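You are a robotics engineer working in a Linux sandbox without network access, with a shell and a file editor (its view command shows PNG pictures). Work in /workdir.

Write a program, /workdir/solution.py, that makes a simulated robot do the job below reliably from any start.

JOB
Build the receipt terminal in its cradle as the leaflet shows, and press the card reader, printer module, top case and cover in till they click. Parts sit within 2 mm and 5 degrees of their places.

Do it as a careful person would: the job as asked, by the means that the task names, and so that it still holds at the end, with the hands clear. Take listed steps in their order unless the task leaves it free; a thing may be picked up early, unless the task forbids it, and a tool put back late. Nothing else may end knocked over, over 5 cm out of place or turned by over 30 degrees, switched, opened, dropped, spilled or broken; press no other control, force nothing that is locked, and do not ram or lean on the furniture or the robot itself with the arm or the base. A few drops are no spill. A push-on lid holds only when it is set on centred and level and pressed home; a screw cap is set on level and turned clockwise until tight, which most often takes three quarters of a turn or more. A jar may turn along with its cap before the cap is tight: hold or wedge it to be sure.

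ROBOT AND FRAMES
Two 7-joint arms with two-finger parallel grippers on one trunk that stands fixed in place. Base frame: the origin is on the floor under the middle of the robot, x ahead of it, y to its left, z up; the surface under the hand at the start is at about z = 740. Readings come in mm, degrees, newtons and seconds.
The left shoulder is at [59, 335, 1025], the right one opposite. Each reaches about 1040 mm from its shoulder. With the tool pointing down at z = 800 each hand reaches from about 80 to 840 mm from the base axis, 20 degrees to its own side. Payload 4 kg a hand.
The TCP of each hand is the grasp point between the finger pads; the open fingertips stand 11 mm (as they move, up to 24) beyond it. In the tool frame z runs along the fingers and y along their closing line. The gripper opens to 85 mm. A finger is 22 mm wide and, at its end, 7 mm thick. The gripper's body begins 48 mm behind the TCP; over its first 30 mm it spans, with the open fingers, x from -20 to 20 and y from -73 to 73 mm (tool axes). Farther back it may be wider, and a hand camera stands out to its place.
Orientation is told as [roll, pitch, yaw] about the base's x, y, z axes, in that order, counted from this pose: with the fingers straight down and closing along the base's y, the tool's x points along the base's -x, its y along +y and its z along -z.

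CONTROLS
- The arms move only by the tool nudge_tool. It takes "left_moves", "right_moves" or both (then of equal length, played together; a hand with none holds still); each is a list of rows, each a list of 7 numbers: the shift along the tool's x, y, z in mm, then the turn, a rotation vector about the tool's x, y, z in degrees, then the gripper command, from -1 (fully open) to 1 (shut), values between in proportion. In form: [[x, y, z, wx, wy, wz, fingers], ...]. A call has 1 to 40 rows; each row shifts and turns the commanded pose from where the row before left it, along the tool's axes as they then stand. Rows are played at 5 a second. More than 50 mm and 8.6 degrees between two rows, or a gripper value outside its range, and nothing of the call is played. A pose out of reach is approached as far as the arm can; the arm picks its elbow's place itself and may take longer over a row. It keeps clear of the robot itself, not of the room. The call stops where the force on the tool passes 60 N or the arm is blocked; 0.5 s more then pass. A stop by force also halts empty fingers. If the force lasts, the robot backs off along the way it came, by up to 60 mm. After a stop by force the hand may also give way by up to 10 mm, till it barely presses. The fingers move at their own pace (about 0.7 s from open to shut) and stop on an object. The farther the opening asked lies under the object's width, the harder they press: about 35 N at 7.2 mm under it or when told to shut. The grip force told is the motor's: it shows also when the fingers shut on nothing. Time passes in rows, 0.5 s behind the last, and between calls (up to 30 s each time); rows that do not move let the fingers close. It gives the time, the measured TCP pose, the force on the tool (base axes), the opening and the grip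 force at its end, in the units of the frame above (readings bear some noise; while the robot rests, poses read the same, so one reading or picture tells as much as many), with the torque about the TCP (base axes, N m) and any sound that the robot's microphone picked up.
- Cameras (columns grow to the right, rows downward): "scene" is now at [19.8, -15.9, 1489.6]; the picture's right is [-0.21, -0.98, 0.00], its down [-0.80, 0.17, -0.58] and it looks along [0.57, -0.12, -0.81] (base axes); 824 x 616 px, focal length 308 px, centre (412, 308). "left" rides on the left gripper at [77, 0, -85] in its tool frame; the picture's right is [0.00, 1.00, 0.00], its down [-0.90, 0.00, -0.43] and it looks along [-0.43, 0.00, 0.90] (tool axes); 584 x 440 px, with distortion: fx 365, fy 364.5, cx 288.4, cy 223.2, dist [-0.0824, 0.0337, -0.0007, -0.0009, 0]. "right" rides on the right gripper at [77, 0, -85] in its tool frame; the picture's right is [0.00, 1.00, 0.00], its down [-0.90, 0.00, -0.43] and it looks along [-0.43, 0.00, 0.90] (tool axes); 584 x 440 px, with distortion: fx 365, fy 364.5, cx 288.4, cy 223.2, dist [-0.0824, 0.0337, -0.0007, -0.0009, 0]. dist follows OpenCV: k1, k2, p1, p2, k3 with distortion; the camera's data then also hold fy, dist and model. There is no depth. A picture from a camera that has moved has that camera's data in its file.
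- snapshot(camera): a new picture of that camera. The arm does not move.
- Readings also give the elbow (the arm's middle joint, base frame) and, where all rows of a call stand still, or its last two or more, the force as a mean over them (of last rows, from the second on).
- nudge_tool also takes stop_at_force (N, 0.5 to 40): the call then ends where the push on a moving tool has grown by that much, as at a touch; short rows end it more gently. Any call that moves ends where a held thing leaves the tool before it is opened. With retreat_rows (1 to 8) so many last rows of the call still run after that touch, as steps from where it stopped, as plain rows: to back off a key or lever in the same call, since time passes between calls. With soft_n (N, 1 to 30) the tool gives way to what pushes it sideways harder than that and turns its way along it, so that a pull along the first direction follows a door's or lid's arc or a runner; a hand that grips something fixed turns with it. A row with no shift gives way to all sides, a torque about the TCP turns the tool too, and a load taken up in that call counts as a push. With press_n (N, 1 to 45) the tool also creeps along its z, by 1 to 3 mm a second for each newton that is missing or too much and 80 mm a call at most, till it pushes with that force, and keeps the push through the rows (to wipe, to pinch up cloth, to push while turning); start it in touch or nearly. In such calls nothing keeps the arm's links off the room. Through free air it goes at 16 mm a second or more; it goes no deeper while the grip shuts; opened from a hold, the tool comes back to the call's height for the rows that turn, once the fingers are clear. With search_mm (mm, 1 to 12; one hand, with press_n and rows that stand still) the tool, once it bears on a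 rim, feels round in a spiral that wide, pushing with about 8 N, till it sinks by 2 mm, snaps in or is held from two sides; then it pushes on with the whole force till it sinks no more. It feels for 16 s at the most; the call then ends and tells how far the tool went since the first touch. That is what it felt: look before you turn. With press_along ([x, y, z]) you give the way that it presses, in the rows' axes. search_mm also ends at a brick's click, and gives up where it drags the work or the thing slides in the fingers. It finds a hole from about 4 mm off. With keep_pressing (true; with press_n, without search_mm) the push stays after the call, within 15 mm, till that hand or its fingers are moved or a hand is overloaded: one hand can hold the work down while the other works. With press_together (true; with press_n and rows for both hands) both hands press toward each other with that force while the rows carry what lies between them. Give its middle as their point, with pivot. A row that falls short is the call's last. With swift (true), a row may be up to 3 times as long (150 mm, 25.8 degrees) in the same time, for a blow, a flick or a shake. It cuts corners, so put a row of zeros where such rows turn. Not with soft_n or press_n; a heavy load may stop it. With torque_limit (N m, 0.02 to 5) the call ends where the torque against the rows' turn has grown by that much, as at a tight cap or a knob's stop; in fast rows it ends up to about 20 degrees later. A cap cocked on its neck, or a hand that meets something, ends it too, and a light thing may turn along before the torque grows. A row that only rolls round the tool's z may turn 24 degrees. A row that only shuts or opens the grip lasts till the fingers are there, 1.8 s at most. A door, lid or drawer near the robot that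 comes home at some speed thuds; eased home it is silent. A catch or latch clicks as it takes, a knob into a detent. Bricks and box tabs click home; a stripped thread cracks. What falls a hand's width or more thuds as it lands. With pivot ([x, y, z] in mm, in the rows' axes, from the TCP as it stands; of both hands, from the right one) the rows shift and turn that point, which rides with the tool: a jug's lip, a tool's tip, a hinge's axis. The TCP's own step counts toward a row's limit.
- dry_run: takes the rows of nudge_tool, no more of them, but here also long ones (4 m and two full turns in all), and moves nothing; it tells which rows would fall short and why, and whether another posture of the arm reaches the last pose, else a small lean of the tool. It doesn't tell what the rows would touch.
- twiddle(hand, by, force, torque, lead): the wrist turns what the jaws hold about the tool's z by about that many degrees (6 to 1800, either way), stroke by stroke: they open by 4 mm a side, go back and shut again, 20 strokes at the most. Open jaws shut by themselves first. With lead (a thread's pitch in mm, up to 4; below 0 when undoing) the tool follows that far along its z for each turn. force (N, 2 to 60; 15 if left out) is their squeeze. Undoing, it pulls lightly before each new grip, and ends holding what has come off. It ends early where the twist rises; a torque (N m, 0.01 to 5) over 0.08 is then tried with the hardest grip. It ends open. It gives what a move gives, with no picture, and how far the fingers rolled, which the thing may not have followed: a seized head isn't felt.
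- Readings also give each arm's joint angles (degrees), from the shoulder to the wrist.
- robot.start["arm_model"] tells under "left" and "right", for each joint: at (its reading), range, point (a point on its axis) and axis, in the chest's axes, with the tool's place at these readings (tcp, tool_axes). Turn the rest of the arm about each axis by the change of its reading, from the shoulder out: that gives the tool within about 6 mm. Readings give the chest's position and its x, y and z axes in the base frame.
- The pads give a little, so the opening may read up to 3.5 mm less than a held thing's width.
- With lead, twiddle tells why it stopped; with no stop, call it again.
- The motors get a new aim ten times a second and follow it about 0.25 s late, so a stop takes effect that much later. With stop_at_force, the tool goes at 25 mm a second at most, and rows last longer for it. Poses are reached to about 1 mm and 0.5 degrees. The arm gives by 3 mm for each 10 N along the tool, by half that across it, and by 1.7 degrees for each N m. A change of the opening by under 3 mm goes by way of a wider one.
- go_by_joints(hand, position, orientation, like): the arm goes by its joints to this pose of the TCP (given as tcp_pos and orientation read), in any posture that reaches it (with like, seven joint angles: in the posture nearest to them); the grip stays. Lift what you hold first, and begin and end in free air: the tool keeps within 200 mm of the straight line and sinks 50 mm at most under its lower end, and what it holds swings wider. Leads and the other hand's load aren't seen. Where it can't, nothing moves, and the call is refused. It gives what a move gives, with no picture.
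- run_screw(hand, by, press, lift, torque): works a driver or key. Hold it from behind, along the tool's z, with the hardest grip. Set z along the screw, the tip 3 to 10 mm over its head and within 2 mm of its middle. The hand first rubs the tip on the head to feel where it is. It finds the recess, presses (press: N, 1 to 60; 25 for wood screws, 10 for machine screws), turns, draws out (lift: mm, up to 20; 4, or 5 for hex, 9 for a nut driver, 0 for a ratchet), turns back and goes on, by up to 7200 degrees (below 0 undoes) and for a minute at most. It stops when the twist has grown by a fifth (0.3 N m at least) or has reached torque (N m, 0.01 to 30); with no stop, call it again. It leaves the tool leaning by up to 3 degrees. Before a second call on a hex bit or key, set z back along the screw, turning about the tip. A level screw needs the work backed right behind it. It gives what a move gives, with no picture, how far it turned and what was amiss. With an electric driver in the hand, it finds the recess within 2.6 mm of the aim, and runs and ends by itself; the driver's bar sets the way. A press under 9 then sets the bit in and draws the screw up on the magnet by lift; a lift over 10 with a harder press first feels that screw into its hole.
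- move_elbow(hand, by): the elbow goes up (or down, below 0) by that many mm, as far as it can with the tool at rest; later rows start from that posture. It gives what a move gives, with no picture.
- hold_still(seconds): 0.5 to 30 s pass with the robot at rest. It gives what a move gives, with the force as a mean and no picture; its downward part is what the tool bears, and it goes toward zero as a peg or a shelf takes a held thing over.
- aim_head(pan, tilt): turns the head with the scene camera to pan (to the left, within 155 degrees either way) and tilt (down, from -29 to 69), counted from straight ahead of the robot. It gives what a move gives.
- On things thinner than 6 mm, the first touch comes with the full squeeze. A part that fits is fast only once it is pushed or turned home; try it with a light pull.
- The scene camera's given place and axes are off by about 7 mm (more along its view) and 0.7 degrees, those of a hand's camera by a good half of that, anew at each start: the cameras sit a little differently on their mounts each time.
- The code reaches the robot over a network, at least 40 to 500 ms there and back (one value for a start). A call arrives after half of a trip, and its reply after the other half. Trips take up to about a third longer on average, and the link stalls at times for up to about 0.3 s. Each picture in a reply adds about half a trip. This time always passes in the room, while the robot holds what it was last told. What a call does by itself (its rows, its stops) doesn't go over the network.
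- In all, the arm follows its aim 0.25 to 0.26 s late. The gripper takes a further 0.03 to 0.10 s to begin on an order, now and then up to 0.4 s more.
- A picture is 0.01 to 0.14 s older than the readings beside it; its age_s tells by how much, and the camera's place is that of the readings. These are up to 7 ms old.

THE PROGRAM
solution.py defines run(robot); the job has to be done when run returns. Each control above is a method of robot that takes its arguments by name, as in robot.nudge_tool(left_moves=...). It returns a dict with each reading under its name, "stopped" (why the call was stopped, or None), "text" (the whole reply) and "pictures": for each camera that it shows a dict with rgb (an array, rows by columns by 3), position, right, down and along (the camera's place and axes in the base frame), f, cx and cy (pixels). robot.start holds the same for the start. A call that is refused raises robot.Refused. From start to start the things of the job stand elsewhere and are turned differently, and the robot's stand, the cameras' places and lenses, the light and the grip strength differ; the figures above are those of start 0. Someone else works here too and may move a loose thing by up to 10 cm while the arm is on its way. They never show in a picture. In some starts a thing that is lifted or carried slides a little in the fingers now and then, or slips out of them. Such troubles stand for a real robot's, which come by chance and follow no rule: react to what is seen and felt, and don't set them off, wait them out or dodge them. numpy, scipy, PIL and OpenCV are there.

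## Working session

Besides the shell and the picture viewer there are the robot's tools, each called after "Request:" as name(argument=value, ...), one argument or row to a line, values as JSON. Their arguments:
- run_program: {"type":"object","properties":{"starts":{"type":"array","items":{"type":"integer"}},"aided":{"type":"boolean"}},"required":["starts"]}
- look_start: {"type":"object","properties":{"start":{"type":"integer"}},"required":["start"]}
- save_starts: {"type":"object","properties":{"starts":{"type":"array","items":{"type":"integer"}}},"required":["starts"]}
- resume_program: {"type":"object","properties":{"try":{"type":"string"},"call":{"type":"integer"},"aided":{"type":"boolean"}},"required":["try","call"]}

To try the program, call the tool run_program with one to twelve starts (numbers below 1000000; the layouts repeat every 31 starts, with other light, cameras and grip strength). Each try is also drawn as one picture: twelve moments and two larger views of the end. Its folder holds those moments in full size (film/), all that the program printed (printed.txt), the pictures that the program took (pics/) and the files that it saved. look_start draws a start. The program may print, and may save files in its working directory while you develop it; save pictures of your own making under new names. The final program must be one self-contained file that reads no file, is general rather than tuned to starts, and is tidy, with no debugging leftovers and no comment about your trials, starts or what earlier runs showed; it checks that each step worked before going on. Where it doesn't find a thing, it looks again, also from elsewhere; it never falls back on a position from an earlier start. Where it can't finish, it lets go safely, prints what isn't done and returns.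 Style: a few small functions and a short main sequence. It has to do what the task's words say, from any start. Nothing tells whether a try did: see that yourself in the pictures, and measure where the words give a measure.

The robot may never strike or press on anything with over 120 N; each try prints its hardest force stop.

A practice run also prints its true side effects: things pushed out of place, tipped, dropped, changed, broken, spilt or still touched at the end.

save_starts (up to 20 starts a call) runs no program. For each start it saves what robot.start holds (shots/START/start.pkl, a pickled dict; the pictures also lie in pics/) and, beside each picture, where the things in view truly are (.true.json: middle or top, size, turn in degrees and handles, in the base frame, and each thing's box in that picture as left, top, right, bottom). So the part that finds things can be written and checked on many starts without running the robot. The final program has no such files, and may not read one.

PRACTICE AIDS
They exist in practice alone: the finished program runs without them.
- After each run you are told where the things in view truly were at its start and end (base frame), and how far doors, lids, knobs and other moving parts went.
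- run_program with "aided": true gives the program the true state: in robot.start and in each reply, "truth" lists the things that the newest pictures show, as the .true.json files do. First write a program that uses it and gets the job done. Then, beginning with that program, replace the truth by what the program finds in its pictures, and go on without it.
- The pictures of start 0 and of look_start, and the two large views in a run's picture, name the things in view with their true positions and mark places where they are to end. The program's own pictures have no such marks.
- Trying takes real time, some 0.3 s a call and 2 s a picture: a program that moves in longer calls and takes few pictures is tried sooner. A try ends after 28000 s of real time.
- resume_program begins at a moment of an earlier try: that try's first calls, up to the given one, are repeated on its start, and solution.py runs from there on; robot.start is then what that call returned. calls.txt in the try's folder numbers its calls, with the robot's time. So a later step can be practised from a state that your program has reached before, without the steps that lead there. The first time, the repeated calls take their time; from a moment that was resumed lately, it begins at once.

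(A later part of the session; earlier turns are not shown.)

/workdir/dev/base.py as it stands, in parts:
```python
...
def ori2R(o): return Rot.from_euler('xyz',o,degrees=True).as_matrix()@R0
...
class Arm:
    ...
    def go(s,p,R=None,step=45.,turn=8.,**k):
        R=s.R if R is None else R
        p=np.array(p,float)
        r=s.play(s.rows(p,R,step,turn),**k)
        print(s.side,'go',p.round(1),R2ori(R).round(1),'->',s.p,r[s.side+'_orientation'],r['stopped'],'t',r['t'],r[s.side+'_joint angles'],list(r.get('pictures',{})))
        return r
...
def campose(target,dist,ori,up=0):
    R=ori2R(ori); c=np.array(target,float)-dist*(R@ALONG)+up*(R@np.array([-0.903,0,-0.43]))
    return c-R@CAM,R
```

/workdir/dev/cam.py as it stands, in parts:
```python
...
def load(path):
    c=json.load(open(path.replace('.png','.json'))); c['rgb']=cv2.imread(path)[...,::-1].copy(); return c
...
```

View /workdir/v/a.png

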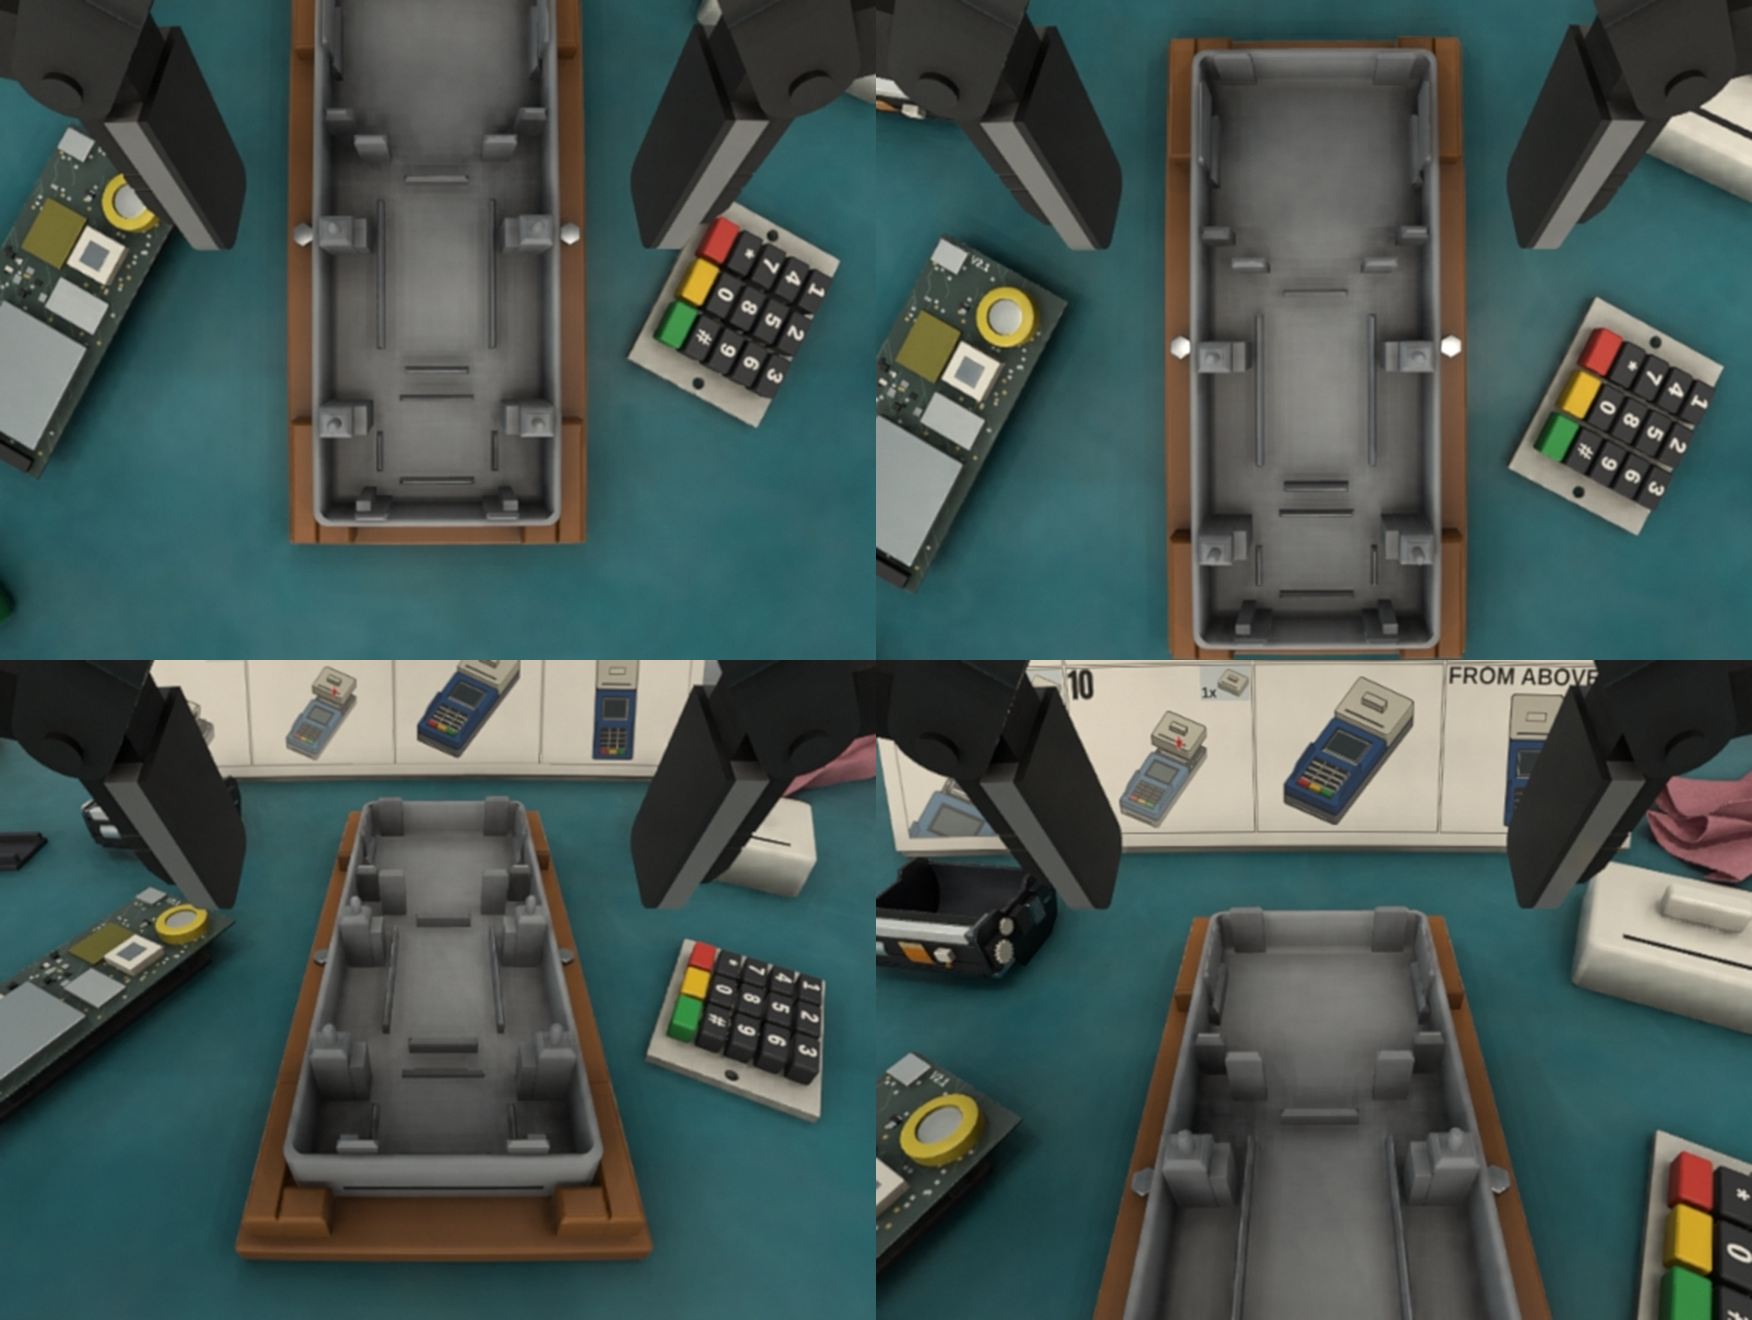

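View /workdir/v/b.png

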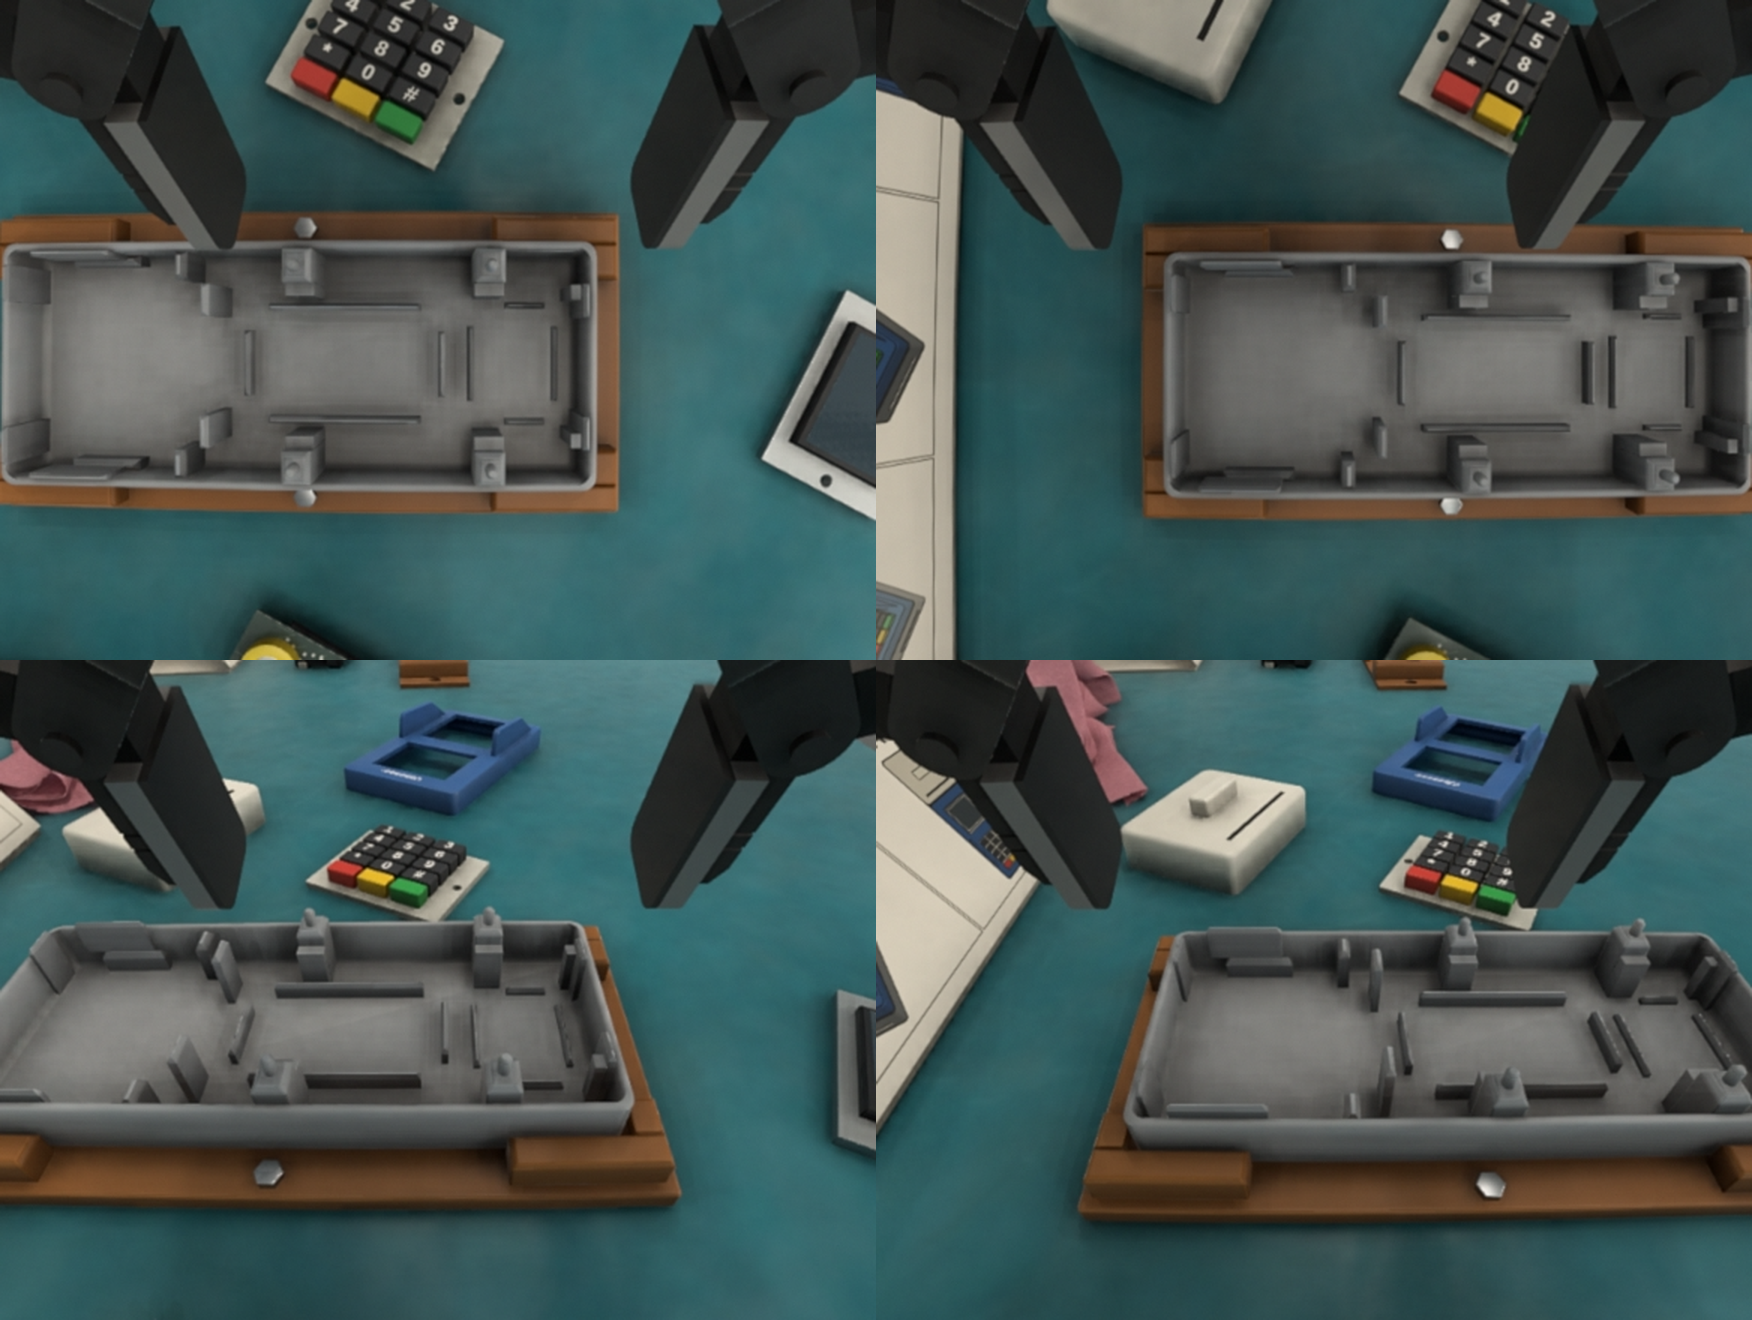

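```bash
cd /workdir; cat > dev/list.py <<'E'
import json,pickle,numpy as np,cv2
names=['card reader','green battery','main board','terminal printer module','keypad','display','top case','small paper roll','printer cover']
for s in range(33):
    T={}
    for c in ['scene','left','right']:
        for t in json.load(open(f'shots/{s}/pics/000_{c}.true.json'))['things']: T[t['name']]=t
    st=pickle.load(open(f'shots/{s}/start.pkl','rb'))
    b=np.array(T['bottom case']['centre'][:2])
    sh=[]
    for c in ['left','right']:
        g=cv2.cvtColor(st['pictures'][c]['rgb'],cv2.COLOR_RGB2GRAY).astype(float)
        l=np.abs(cv2.Laplacian(g,cv2.CV_64F)); gr=np.hypot(cv2.Sobel(g,cv2.CV_64F,1,0),cv2.Sobel(g,cv2.CV_64F,0,1))
        sh.append(f"{np.percentile(l,99.5)/np.percentile(gr,99.5):.2f}/{np.median(l):.0f}")
    print(s,b,T['bottom case']['yaw'],sh,' '.join(f"{n.split()[-1][:4]}({T[n]['centre'][0]-b[0]:.0f},{T[n]['centre'][1]-b[1]:.0f})" if n in T else n+'?' for n in names))
E
python3 dev/list.py
```

```text
0 [ 595. -140.] -90.0 ['0.28/3', '0.16/3'] read(-98,295) batt(-157,211) boar(-25,147) modu(119,162) keyp(-29,-119) disp(-220,18) case(-56,-266) roll(48,396) cove(106,-160)
1 [645. -90.] -90.0 ['0.12/2', '0.16/3'] read(134,111) batt(-189,47) boar(-150,196) modu(-12,351) keyp(-182,-155) disp(-21,-136) case(-5,-284) roll(-7,91) cove(93,-122)
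2 [645.  60.] -90.0 ['0.22/3', '0.12/3'] read(-4,99) batt(-258,48) boar(-78,177) modu(126,159) keyp(82,-290) disp(-88,-124) case(-196,-280) roll(38,205) cove(32,-141)
3 [595. -90.] -90.0 ['0.13/3', '0.14/3'] read(156,-93) batt(-175,160) boar(-45,180) modu(-181,43) keyp(-216,-59) disp(-38,-145) case(-138,-267) roll(121,158) cove(59,-232)
4 [645.  10.] -90.0 ['0.21/3', '0.16/3'] read(-134,249) batt(-79,139) boar(-29,223) modu(129,123) keyp(5,-158) disp(-169,21) case(-196,-136) roll(98,349) cove(115,-142)
5 [595. -90.] -90.0 ['0.17/3', '0.29/3'] read(103,168) batt(-226,19) boar(-58,146) modu(112,-106) keyp(-11,-124) disp(-178,-194) case(-46,-378) roll(266,268) cove(104,-248)
6 [695.  60.] -90.0 ['0.17/3', '0.17/3'] read(-200,-31) batt(-96,342) boar(-136,230) modu(19,261) keyp(-177,-226) disp(-12,-130) case(96,-344) roll(-173,68) cove(102,-133)
7 [595.  10.] -90.0 ['0.13/3', '0.20/3'] read(21,247) batt(-189,-99) boar(48,120) modu(224,272) keyp(82,-294) disp(10,-149) case(-67,-315) roll(-80,212) cove(115,-162)
8 [595. -90.] -90.0 ['0.13/2', '0.15/3'] read(-13,139) batt(-197,223) boar(-80,207) modu(96,166) keyp(-202,-10) disp(-157,-169) case(3,-292) roll(-50,283) cove(-20,-143)
9 [595. -90.] -90.0 ['0.16/2', '0.15/3'] read(-165,141) batt(-148,271) boar(-23,204) modu(74,107) keyp(-193,-145) disp(-85,-271) case(53,-280) roll(-43,329) cove(94,-130)
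10 [ 645. -140.] -90.0 ['0.22/2', '0.11/3'] read(-123,-112) batt(-258,53) boar(-61,216) modu(85,178) keyp(-227,-62) disp(8,-159) case(-127,-295) roll(89,343) cove(130,-135)
11 [595.  60.] -90.0 ['0.18/3', '0.17/3'] read(2,-119) batt(132,114) boar(-127,219) modu(40,179) keyp(-132,-138) disp(-196,84) case(-208,-283) roll(16,298) cove(106,-242)
12 [595. -90.] -90.0 ['0.22/3', '0.24/3'] read(8,105) batt(67,348) boar(-61,211) modu(103,142) keyp(-209,-23) disp(31,-309) case(-107,-289) roll(-53,325) cove(61,-138)
13 [645. -40.] -90.0 ['0.24/3', '0.14/3'] read(-52,286) batt(-158,139) boar(-27,187) modu(97,152) keyp(-189,25) disp(-27,-135) case(12,-299) roll(196,251) cove(115,-132)
14 [645.  10.] -90.0 ['0.16/3', '0.22/3'] read(-162,173) batt(-57,340) boar(-20,232) modu(24,109) keyp(-184,59) disp(-144,-150) case(-131,-276) roll(119,199) cove(16,-146)
15 [595.  10.] -90.0 ['0.16/3', '0.28/3'] read(-66,237) batt(-226,-30) boar(-137,132) modu(150,176) keyp(-60,-185) disp(51,140) case(-163,-324) roll(-75,337) cove(83,-135)
16 [595. -40.] -90.0 ['0.28/3', '0.14/3'] read(42,232) batt(118,109) boar(-78,156) modu(209,275) keyp(-207,-97) disp(-14,-131) case(67,-282) roll(87,170) cove(100,-131)
17 [595. -90.] -90.0 ['0.24/3', '0.23/3'] read(111,365) batt(-5,-120) boar(-52,239) modu(126,174) keyp(-195,134) disp(-122,-172) case(42,-317) roll(-187,53) cove(83,-161)
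18 [595. -40.] -90.0 ['0.28/3', '0.30/3'] read(-227,1) batt(-66,134) boar(-30,215) modu(123,180) keyp(-173,-126) disp(-37,-146) case(-84,-305) roll(-65,348) cove(88,-230)
19 [645. -90.] -90.0 ['0.26/3', '0.13/3'] read(-83,318) batt(-24,125) boar(-30,228) modu(133,144) keyp(-136,-141) disp(-5,-140) case(-165,-292) roll(61,224) cove(2,-278)
20 [695.  10.] -90.0 ['0.19/3', '0.22/3'] read(-164,-26) batt(-98,298) boar(-114,123) modu(13,205) keyp(-126,-139) disp(14,-142) case(-64,-315) roll(1,346) cove(111,-166)
21 [645. -40.] -90.0 ['0.11/2', '0.18/3'] read(113,363) batt(-11,127) boar(-27,248) modu(123,159) keyp(-207,-18) disp(-96,-130) case(-60,-263) roll(-194,64) cove(122,-122)
22 [645. -90.] -90.0 ['0.22/3', '0.22/3'] read(-70,-200) batt(39,131) boar(-80,154) modu(-63,335) keyp(-214,-116) disp(20,-135) case(22,-321) roll(57,331) cove(118,-156)
23 [595. -90.] -90.0 ['0.24/3', '0.20/3'] read(114,356) batt(214,286) boar(-30,227) modu(96,155) keyp(-67,-124) disp(-200,79) case(-80,-266) roll(-98,137) cove(106,-123)
24 [645. -40.] -90.0 ['0.12/2', '0.26/3'] read(-167,-38) batt(112,-117) boar(-140,140) modu(52,357) keyp(-160,-119) disp(11,-110) case(-41,-258) roll(-4,122) cove(96,-259)
25 [595. -40.] -90.0 ['0.13/3', '0.30/3'] read(89,106) batt(148,159) boar(-30,215) modu(-17,341) keyp(-24,-155) disp(-154,-157) case(26,-297) roll(10,120) cove(112,-127)
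26 [645.  60.] -90.0 ['0.14/3', '0.22/3'] read(-267,88) batt(-84,-108) boar(-39,217) modu(131,141) keyp(-51,120) disp(28,-135) case(-140,-312) roll(72,342) cove(54,-288)
27 [595. -40.] -90.0 ['0.21/3', '0.20/3'] read(-22,121) batt(28,316) boar(-24,205) modu(125,134) keyp(-227,45) disp(-26,-137) case(-92,-289) roll(-193,237) cove(122,-118)
28 [695. -40.] -90.0 ['0.15/3', '0.14/3'] read(-224,132) batt(-13,305) boar(-44,184) modu(114,126) keyp(-139,-130) disp(-269,-26) case(-5,-344) roll(-184,-2) cove(28,-185)
29 [695. -40.] -90.0 ['0.14/2', '0.12/3'] read(-50,-116) batt(-5,119) boar(-124,234) modu(-33,368) keyp(-165,-112) disp(-180,27) case(-36,-323) roll(-189,137) cove(73,-171)
30 [595. -90.] -90.0 ['0.22/3', '0.13/3'] read(-205,113) batt(-81,307) boar(-6,209) modu(54,117) keyp(-200,-28) disp(-33,-390) case(-42,-259) roll(47,362) cove(93,-178)
31 [ 595. -140.] -90.0 ['0.16/3', '0.20/3'] read(-98,295) batt(-157,211) boar(-25,147) modu(119,162) keyp(-29,-119) disp(-220,18) case(-56,-266) roll(48,396) cove(106,-160)
32 [645. -90.] -90.0 ['0.27/3', '0.17/3'] read(134,111) batt(-189,47) boar(-150,196) modu(-12,351) keyp(-182,-155) disp(-21,-136) case(-5,-284) roll(-7,91) cove(93,-122)
```

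```bash
cd /workdir; cat dev/base.py > solution.py; cat >> solution.py <<'E'
def run(robot):
    L=Arm(robot,'left');R=Arm(robot,'right')
    b=np.array([595,-40.])
    P=dict(read=(-227,1,745),batt=(-66,134,750),boar=(-30,215,757),modu=(123,180,756),keyp=(-173,-126,748),disp=(-37,-146,745),case=(-84,-305,756),roll=(-65,348,755),cove=(88,-230,757),bot1=(-50,0,765),bot2=(50,0,765))
    log=[]
    def tour(A,names,sgn):
        for yaw in (0,90,180,270):
            yaw*=sgn
            for n in names:
                t=np.array(P[n],float);t[:2]+=b
                d=200 if n in('case','boar') else 175
                A.go([*((A.p[:2]+t[:2])/2),900],ori2R([0,0,yaw]))
                for pitch in (24,-22):
                    if t[0]>670 and yaw==0 and pitch>0: pitch=12
                    if t[0]>670 and abs(yaw)==180 and pitch<0: pitch=5
                    if t[0]>630 and abs(yaw)==180 and pitch<0: pitch=-8
                    p,Q=campose(t,d,[0,pitch,yaw],12)
                    A.go(p,Q); r=robot.snapshot(camera=A.side)
                    log.append((n,A.side,yaw,pitch,r))
    R.go([420,-400,1050])
    tour(L,['roll','boar','modu','batt','bot2','bot1','read'],1)
    L.go([450,350,1050],ori2R([0,0,180]))
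    tour(R,['case','cove','disp','bot2','bot1','keyp'],-1)
    pickle.dump(log,open('log.pkl','wb'))
E
```

```text
(no output)
```

Request:
run_program(
  starts=[18],
)

```text
start 18: the program ran to its end; ended at 385 s after 262 calls; force stops 0; side effects: none; picture: runs/005_start18/film.png
truly, at the start (base frame, mm): green battery middle [529.0, 94.0, 749.0], turned 123.0 degrees; main board middle [565.0, 175.0, 757.0], turned -88.0 degrees; keypad middle [422.0, -166.0, 746.0], turned -39.0 degrees; display middle [558.0, -186.0, 745.0], turned -131.0 degrees; small paper roll middle [530.0, 308.0, 755.0], turned -147.0 degrees; card reader middle [368.0, -39.0, 745.0], turned 74.0 degrees; terminal printer module middle [718.0, 140.0, 756.0], turned -157.0 degrees; top case middle [511.0, -345.0, 756.0], turned -79.0 degrees; printer cover middle [683.0, -270.0, 757.0], turned 120.0 degrees; bottom case middle [595.0, -40.0, 765.0], turned -90.0 degrees; board rest middle [565.0, 175.0, 747.0], turned 0.0 degrees
truly, at the end (base frame, mm): green battery middle [446.0, 59.0, 749.0], turned 122.0 degrees; main board middle [565.0, 175.0, 757.0], turned -88.0 degrees; keypad middle [422.0, -166.0, 746.0], turned -39.0 degrees; display middle [558.0, -186.0, 745.0], turned -131.0 degrees; small paper roll middle [530.0, 308.0, 755.0], turned -147.0 degrees; card reader middle [368.0, -39.0, 745.0], turned 74.0 degrees; terminal printer module middle [718.0, 140.0, 756.0], turned -157.0 degrees; top case middle [511.0, -345.0, 756.0], turned -79.0 degrees; printer cover middle [683.0, -270.0, 757.0], turned 120.0 degrees; bottom case middle [595.0, -40.0, 765.0], turned -90.0 degrees; board rest middle [565.0, 175.0, 747.0],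 turned 0.0 degrees; roll rest middle [700.0, 230.0, 744.0], turned 0.0 degrees; module nest middle [555.0, -575.0, 750.0], turned -86.0 degrees
303.6  848.1] [0.2, 23.9, 89.9] None t 347.2 [35.5, 39.4, 26.5, 99.1, 8.5, 50.9, -109.5] []
right go [ 511.  -381.   850.1] [  0. -22.  90.] -> [ 511.8 -380.8  848.5] [0.0, -21.5, 90.2] None t 350.0 [-20.0, 37.8, 0.1, 96.9, -24.7, 55.7, -53.8] []
right go [ 597.4 -325.4  900. ] [ 0.  0. 90.] -> [ 597.1 -329.1  900.8] [0.1, -0.4, 89.6] None t 351.9 [6.5, 38.0, 11.6, 80.1, -8.4, 62.8, -83.7] []
right go [ 683.  -226.7  823.3] [ 0. 24. 90.] -> [ 682.8 -222.9  825.1] [-0.3, 24.2, 89.9] None t 353.6 [28.2, 62.6, 21.2, 50.1, 4.6, 76.1, -108.3] []
right go [ 683.  -287.6  834.2] [  0. -22.  90.] -> [ 683.8 -287.2  831.4] [0.2, -22.0, 90.3] None t 356.3 [-8.0, 56.2, -2.7, 60.6, -21.3, 67.6, -74.3] []
right go [ 620.9 -236.6  900. ] [ 0.  0. 90.] -> [ 619.8 -238.4  898.8] [-0.2, -0.2, 89.7] None t 358.4 [13.9, 41.7, 9.1, 73.1, -6.9, 65.5, -94.5] []
right go [ 558.  -142.7  811.3] [ 0. 24. 90.] -> [ 557.2 -142.1  813. ] [-0.1, 24.1, 90.1] None t 360.1 [41.5, 53.2, 18.2, 74.1, 7.2, 66.2, -122.3] []
right go [ 558.  -203.6  822.2] [  0. -22.  90.] -> [ 559.2 -202.2  822.2] [0.4, -21.9, 90.1] None t 362.7 [-4.9, 43.1, -10.0, 93.4, -21.4, 45.6, -76.9] []
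right go [ 602.1 -121.1  900. ] [ 0.  0. 90.] -> [ 603.2 -123.2  900.8] [0.0, 0.0, 89.6] None t 365.4 [23.8, 43.6, 6.2, 68.8, -4.7, 67.8, -107.9] []
right go [645.    3.3 831.3] [ 0. 24. 90.] -> [640.1  -2.7 836.9] [-0.2, 21.9, 90.3] None t 368.7 [37.8, 80.8, 17.6, 2.8, 1.2, 108.9, -122.4] []
right go [645.  -57.6 842.2] [  0. -22.  90.] -> [644.4 -59.3 842.5] [-0.4, -21.8, 90.2] None t 371.8 [12.6, 51.9, -4.6, 68.0, -21.1, 55.8, -93.9] []
right go [594.7 -49.6 900. ] [ 0.  0. 90.] -> [594.2 -51.3 900. ] [0.3, 0.0, 89.8] None t 373.9 [31.2, 46.8, 8.3, 62.6, -6.4, 71.3, -113.6] []
right go [545.    3.3 831.3] [ 0. 24. 90.] -> [544.9   4.1 831.9] [-0.1, 24.1, 90.2] None t 375.6 [49.2, 62.5, 16.6, 48.0, 3.9, 86.1, -130.0] []
right go [545.  -57.6 842.2] [  0. -22.  90.] -> [546.9 -56.8 841. ] [0.2, -22.1, 89.8] None t 378.3 [11.8, 42.2, -9.6, 90.5, -21.7, 42.6, -93.3] []
right go [ 484.4 -111.4  900. ] [ 0.  0. 90.] -> [ 482.9 -111.1  899.1] [0.0, -0.3, 89.7] None t 380.3 [30.7, 30.8, 5.5, 93.6, -3.7, 55.7, -114.2] []
right go [ 422.  -122.7  814.3] [ 0. 24. 90.] -> [ 423.  -123.7  815.5] [-0.1, 24.3, 90.4] None t 382.1 [51.1, 43.0, 13.6, 96.5, 11.1, 57.5, -136.7] []
right go [ 422.  -183.6  825.2] [  0. -22.  90.] -> [ 421.5 -183.4  825. ] [0.0, -21.9, 89.6] None t 384.8 [-11.4, 32.6, -22.1, 120.7, -22.2, 27.5, -77.9] []
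```

```bash
cd /workdir; ls runs runs/*18
```

```text
runs:
003_start0
004_start0
005_start18

runs/005_start18:
calls.txt
film
film.png
log.pkl
pics
printed.txt
solution.py
```

```bash
cd /workdir; cat > dev/showlog.py <<'E'
import pickle,sys,numpy as np
from PIL import Image
log=pickle.load(open('runs/005_start18/log.pkl','rb'))
def show(name,out,half=110,size=440):
    ims=[Image.fromarray(r['pictures'][s]['rgb']).rotate(180) for n,s,y,p,r in log if n==name][:8]
    M=Image.new('RGB',(size*4,size*2))
    for k,i in enumerate(ims):
        M.paste(i.crop((295-half,240-half,295+half,240+half)).resize((size,size),Image.LANCZOS),((k//2)*size,(k%2)*size))
    M.save(out)
show('read','v/a.png',70);show('modu','v/b.png',120);show('case','v/c.png',170);show('cove','v/d.png',130)
show('boar','v/e.png',140);show('keyp','v/f.png',110);show('disp','v/g.png',110);show('batt','v/h.png',100);show('roll','v/i.png',90)
E
python3 dev/showlog.py
```

```text
(no output)
```

View /workdir/v/a.png

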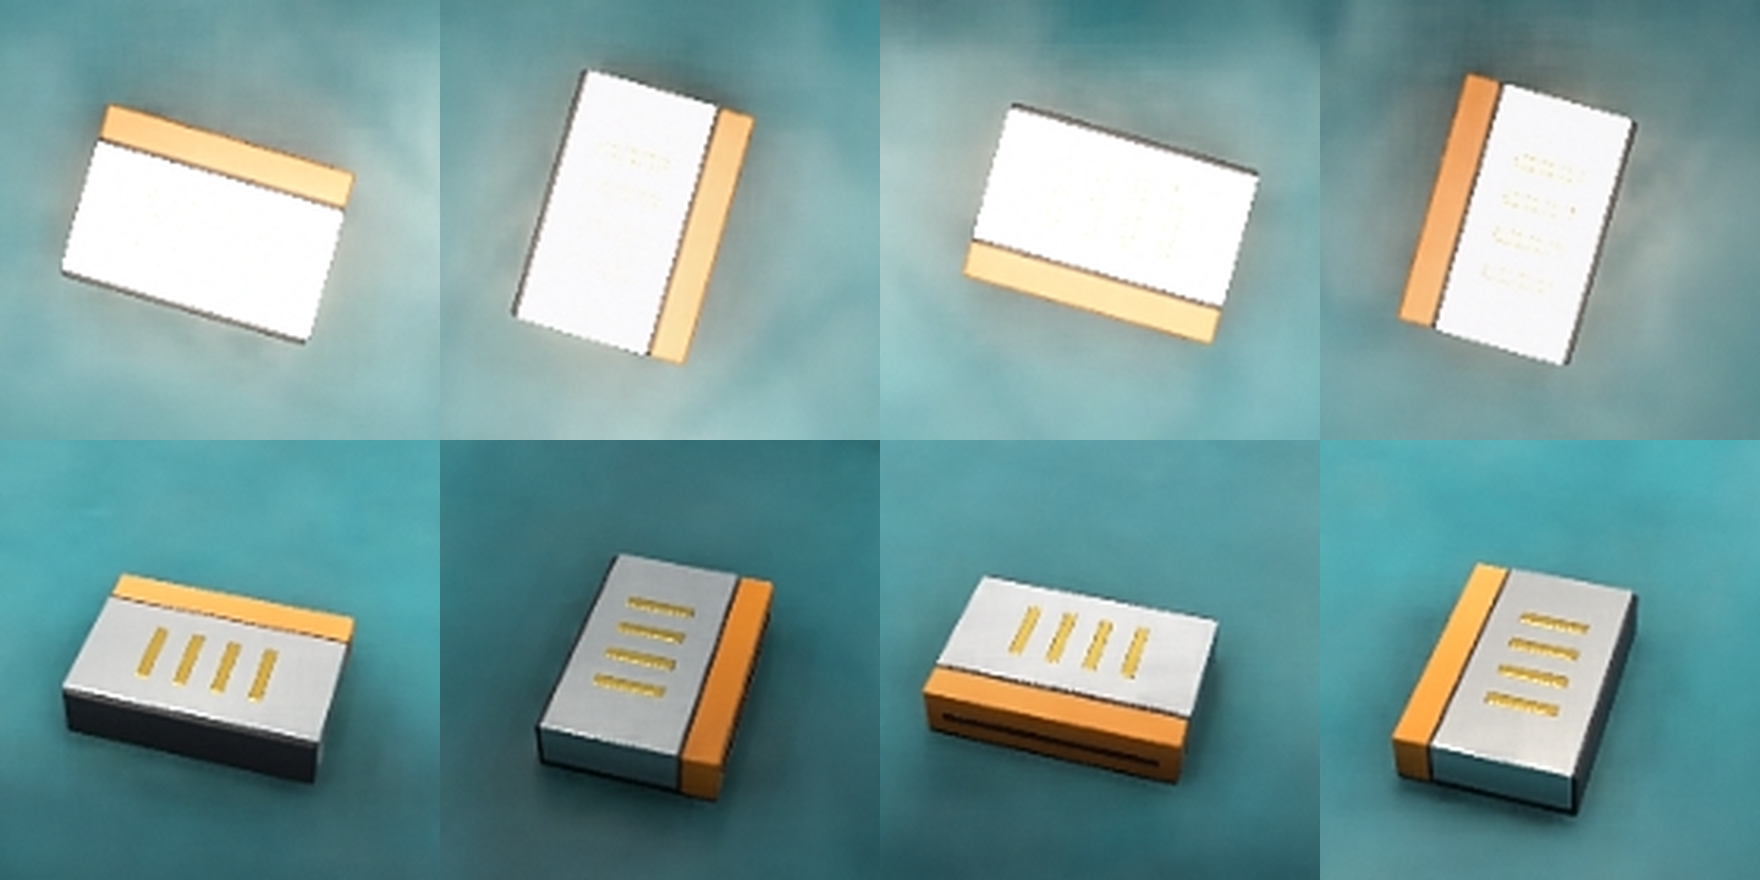

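View /workdir/v/b.png

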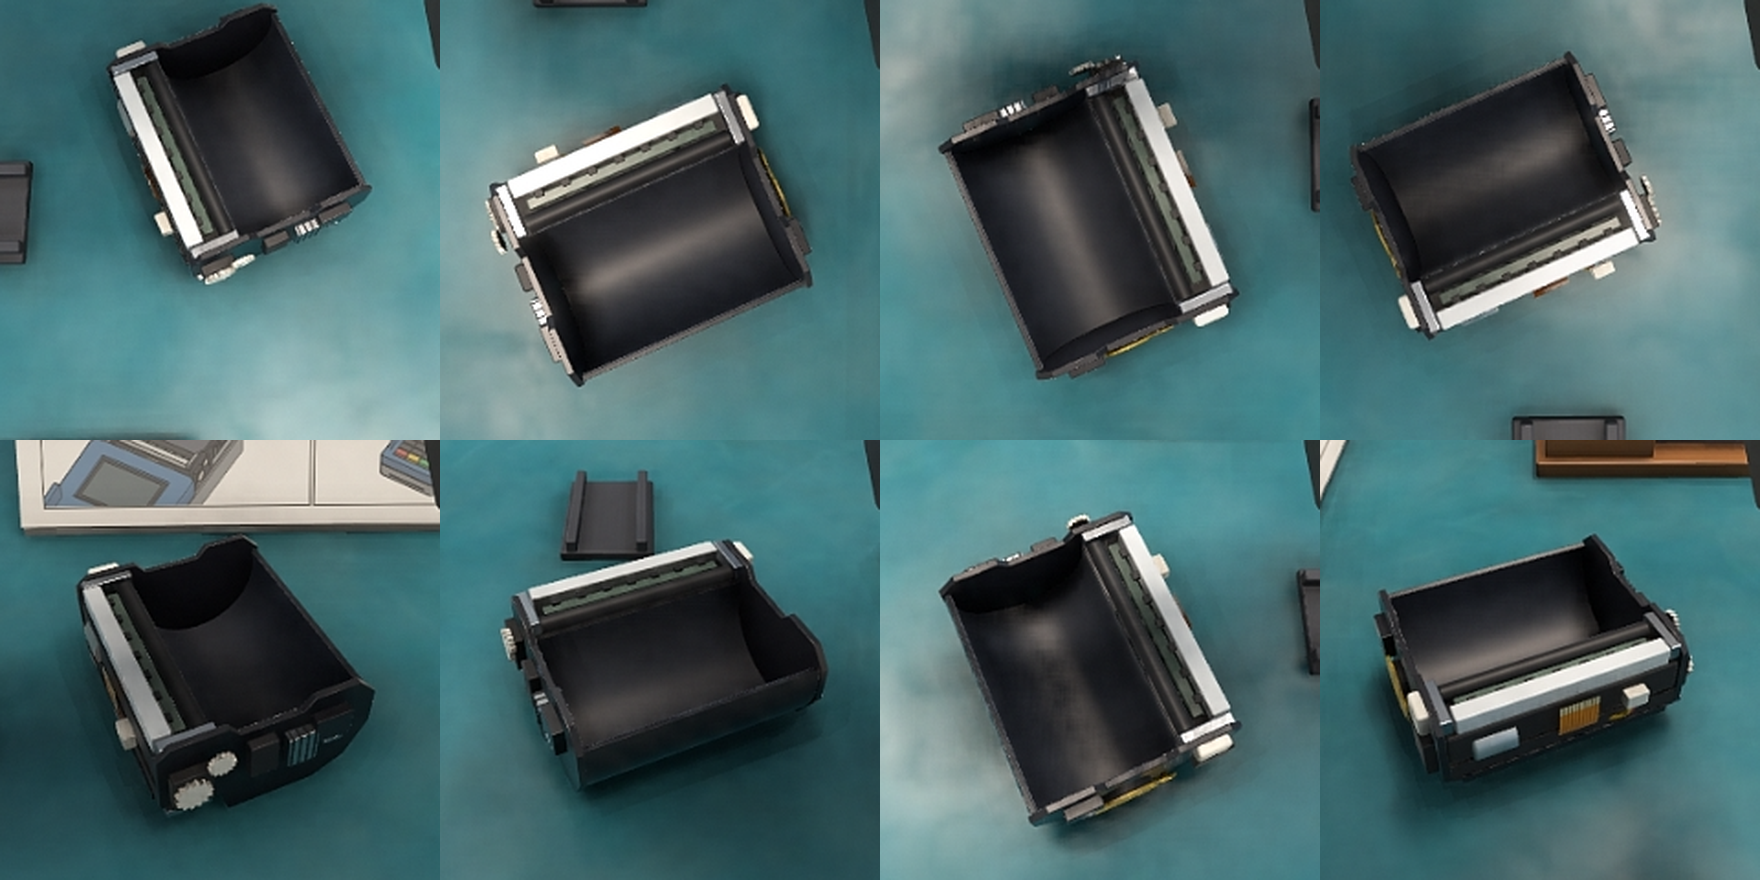

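View /workdir/v/c.png

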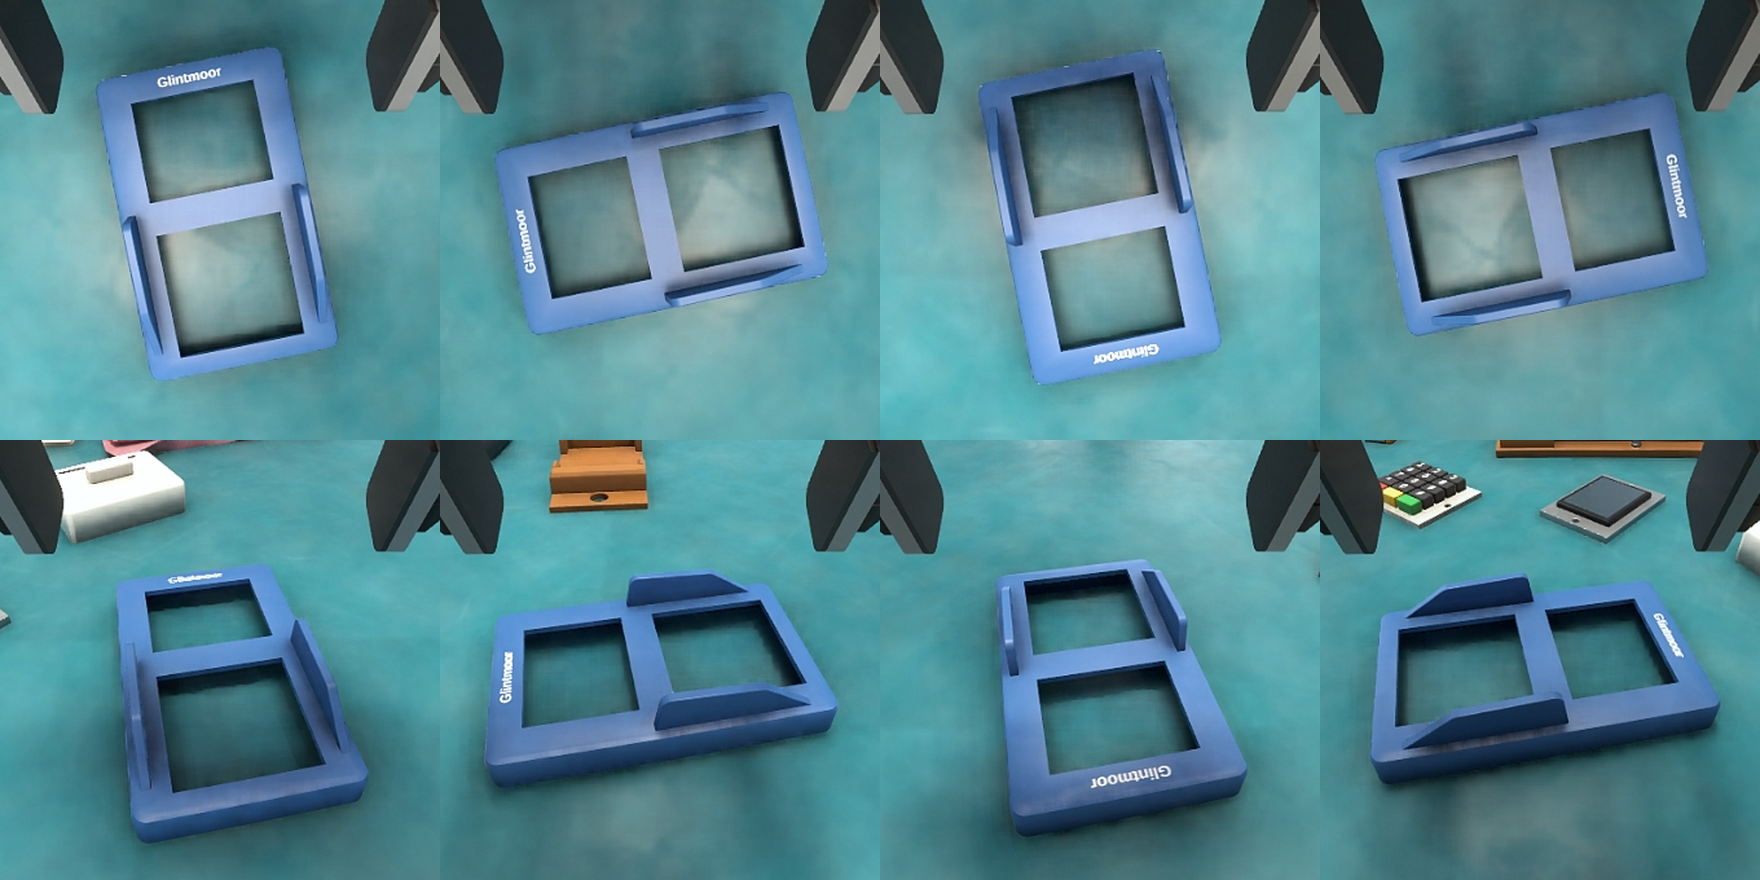

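View /workdir/v/d.png

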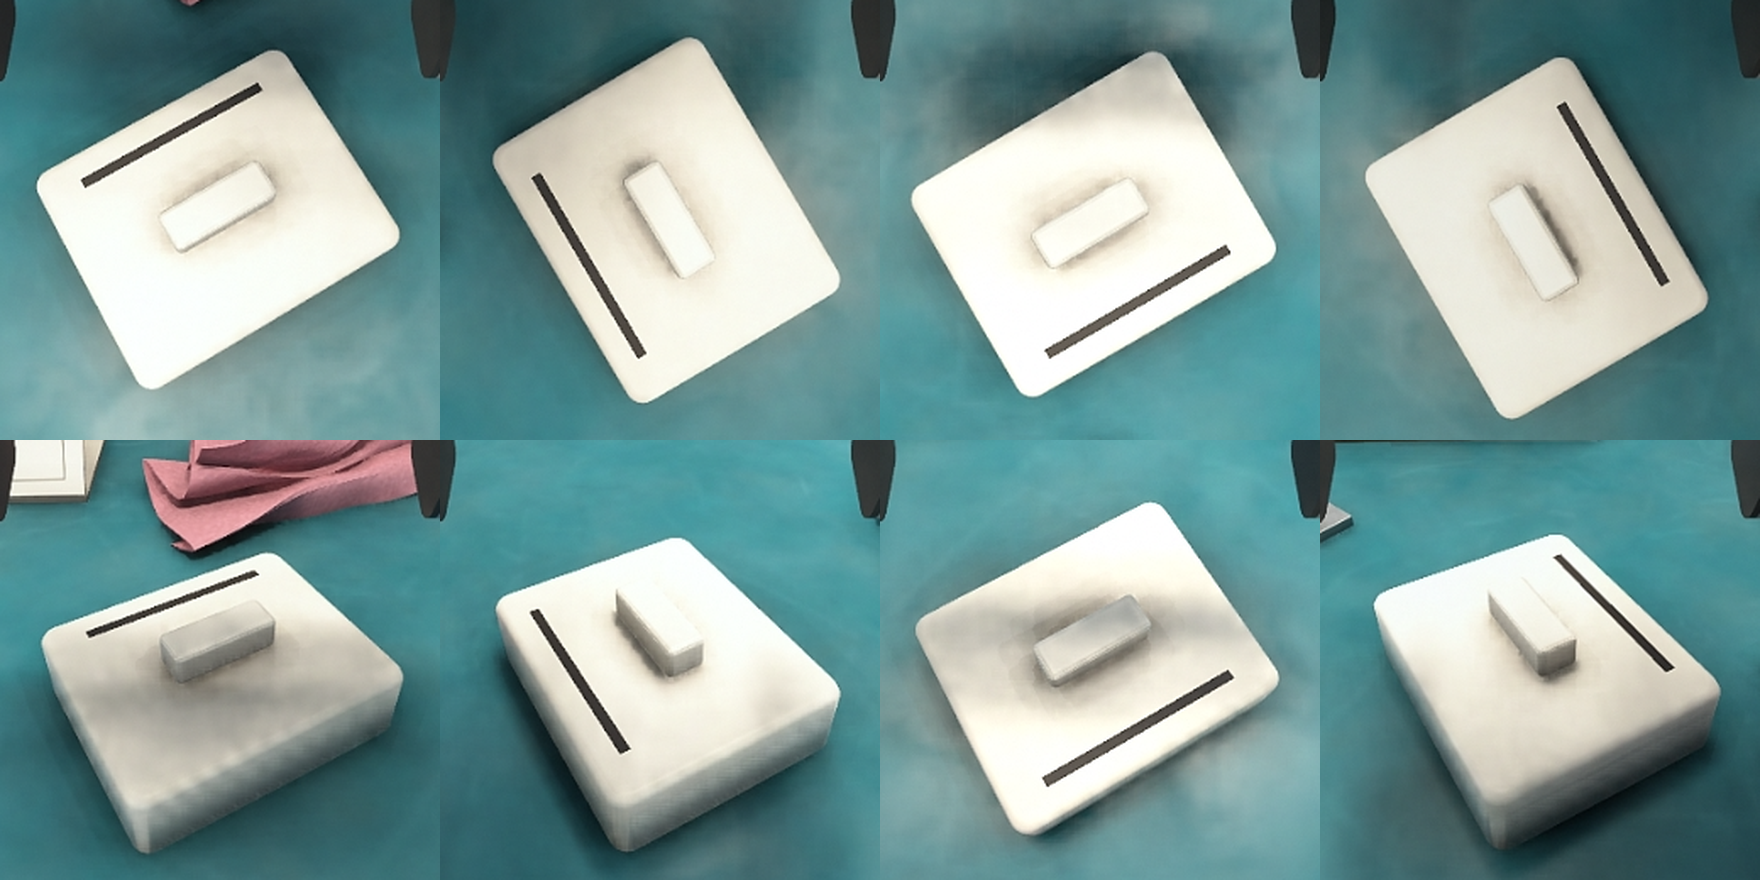

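```bash
cd /workdir; python3 -c "
from PIL import Image
M=Image.new('RGB',(1760,1760))
for k,f in enumerate('efgi'):
    i=Image.open(f'v/{f}.png')
    for j,(c,r) in enumerate([(0,0),(1,0),(0,1),(1,1)]): M.paste(i.crop((c*440,r*440,c*440+440,r*440+440)),(j*440,k*440))
M.save('v/a.png')
Image.open('v/h.png').resize((1200,600)).save('v/b.png')"
```

```text
(no output)
```

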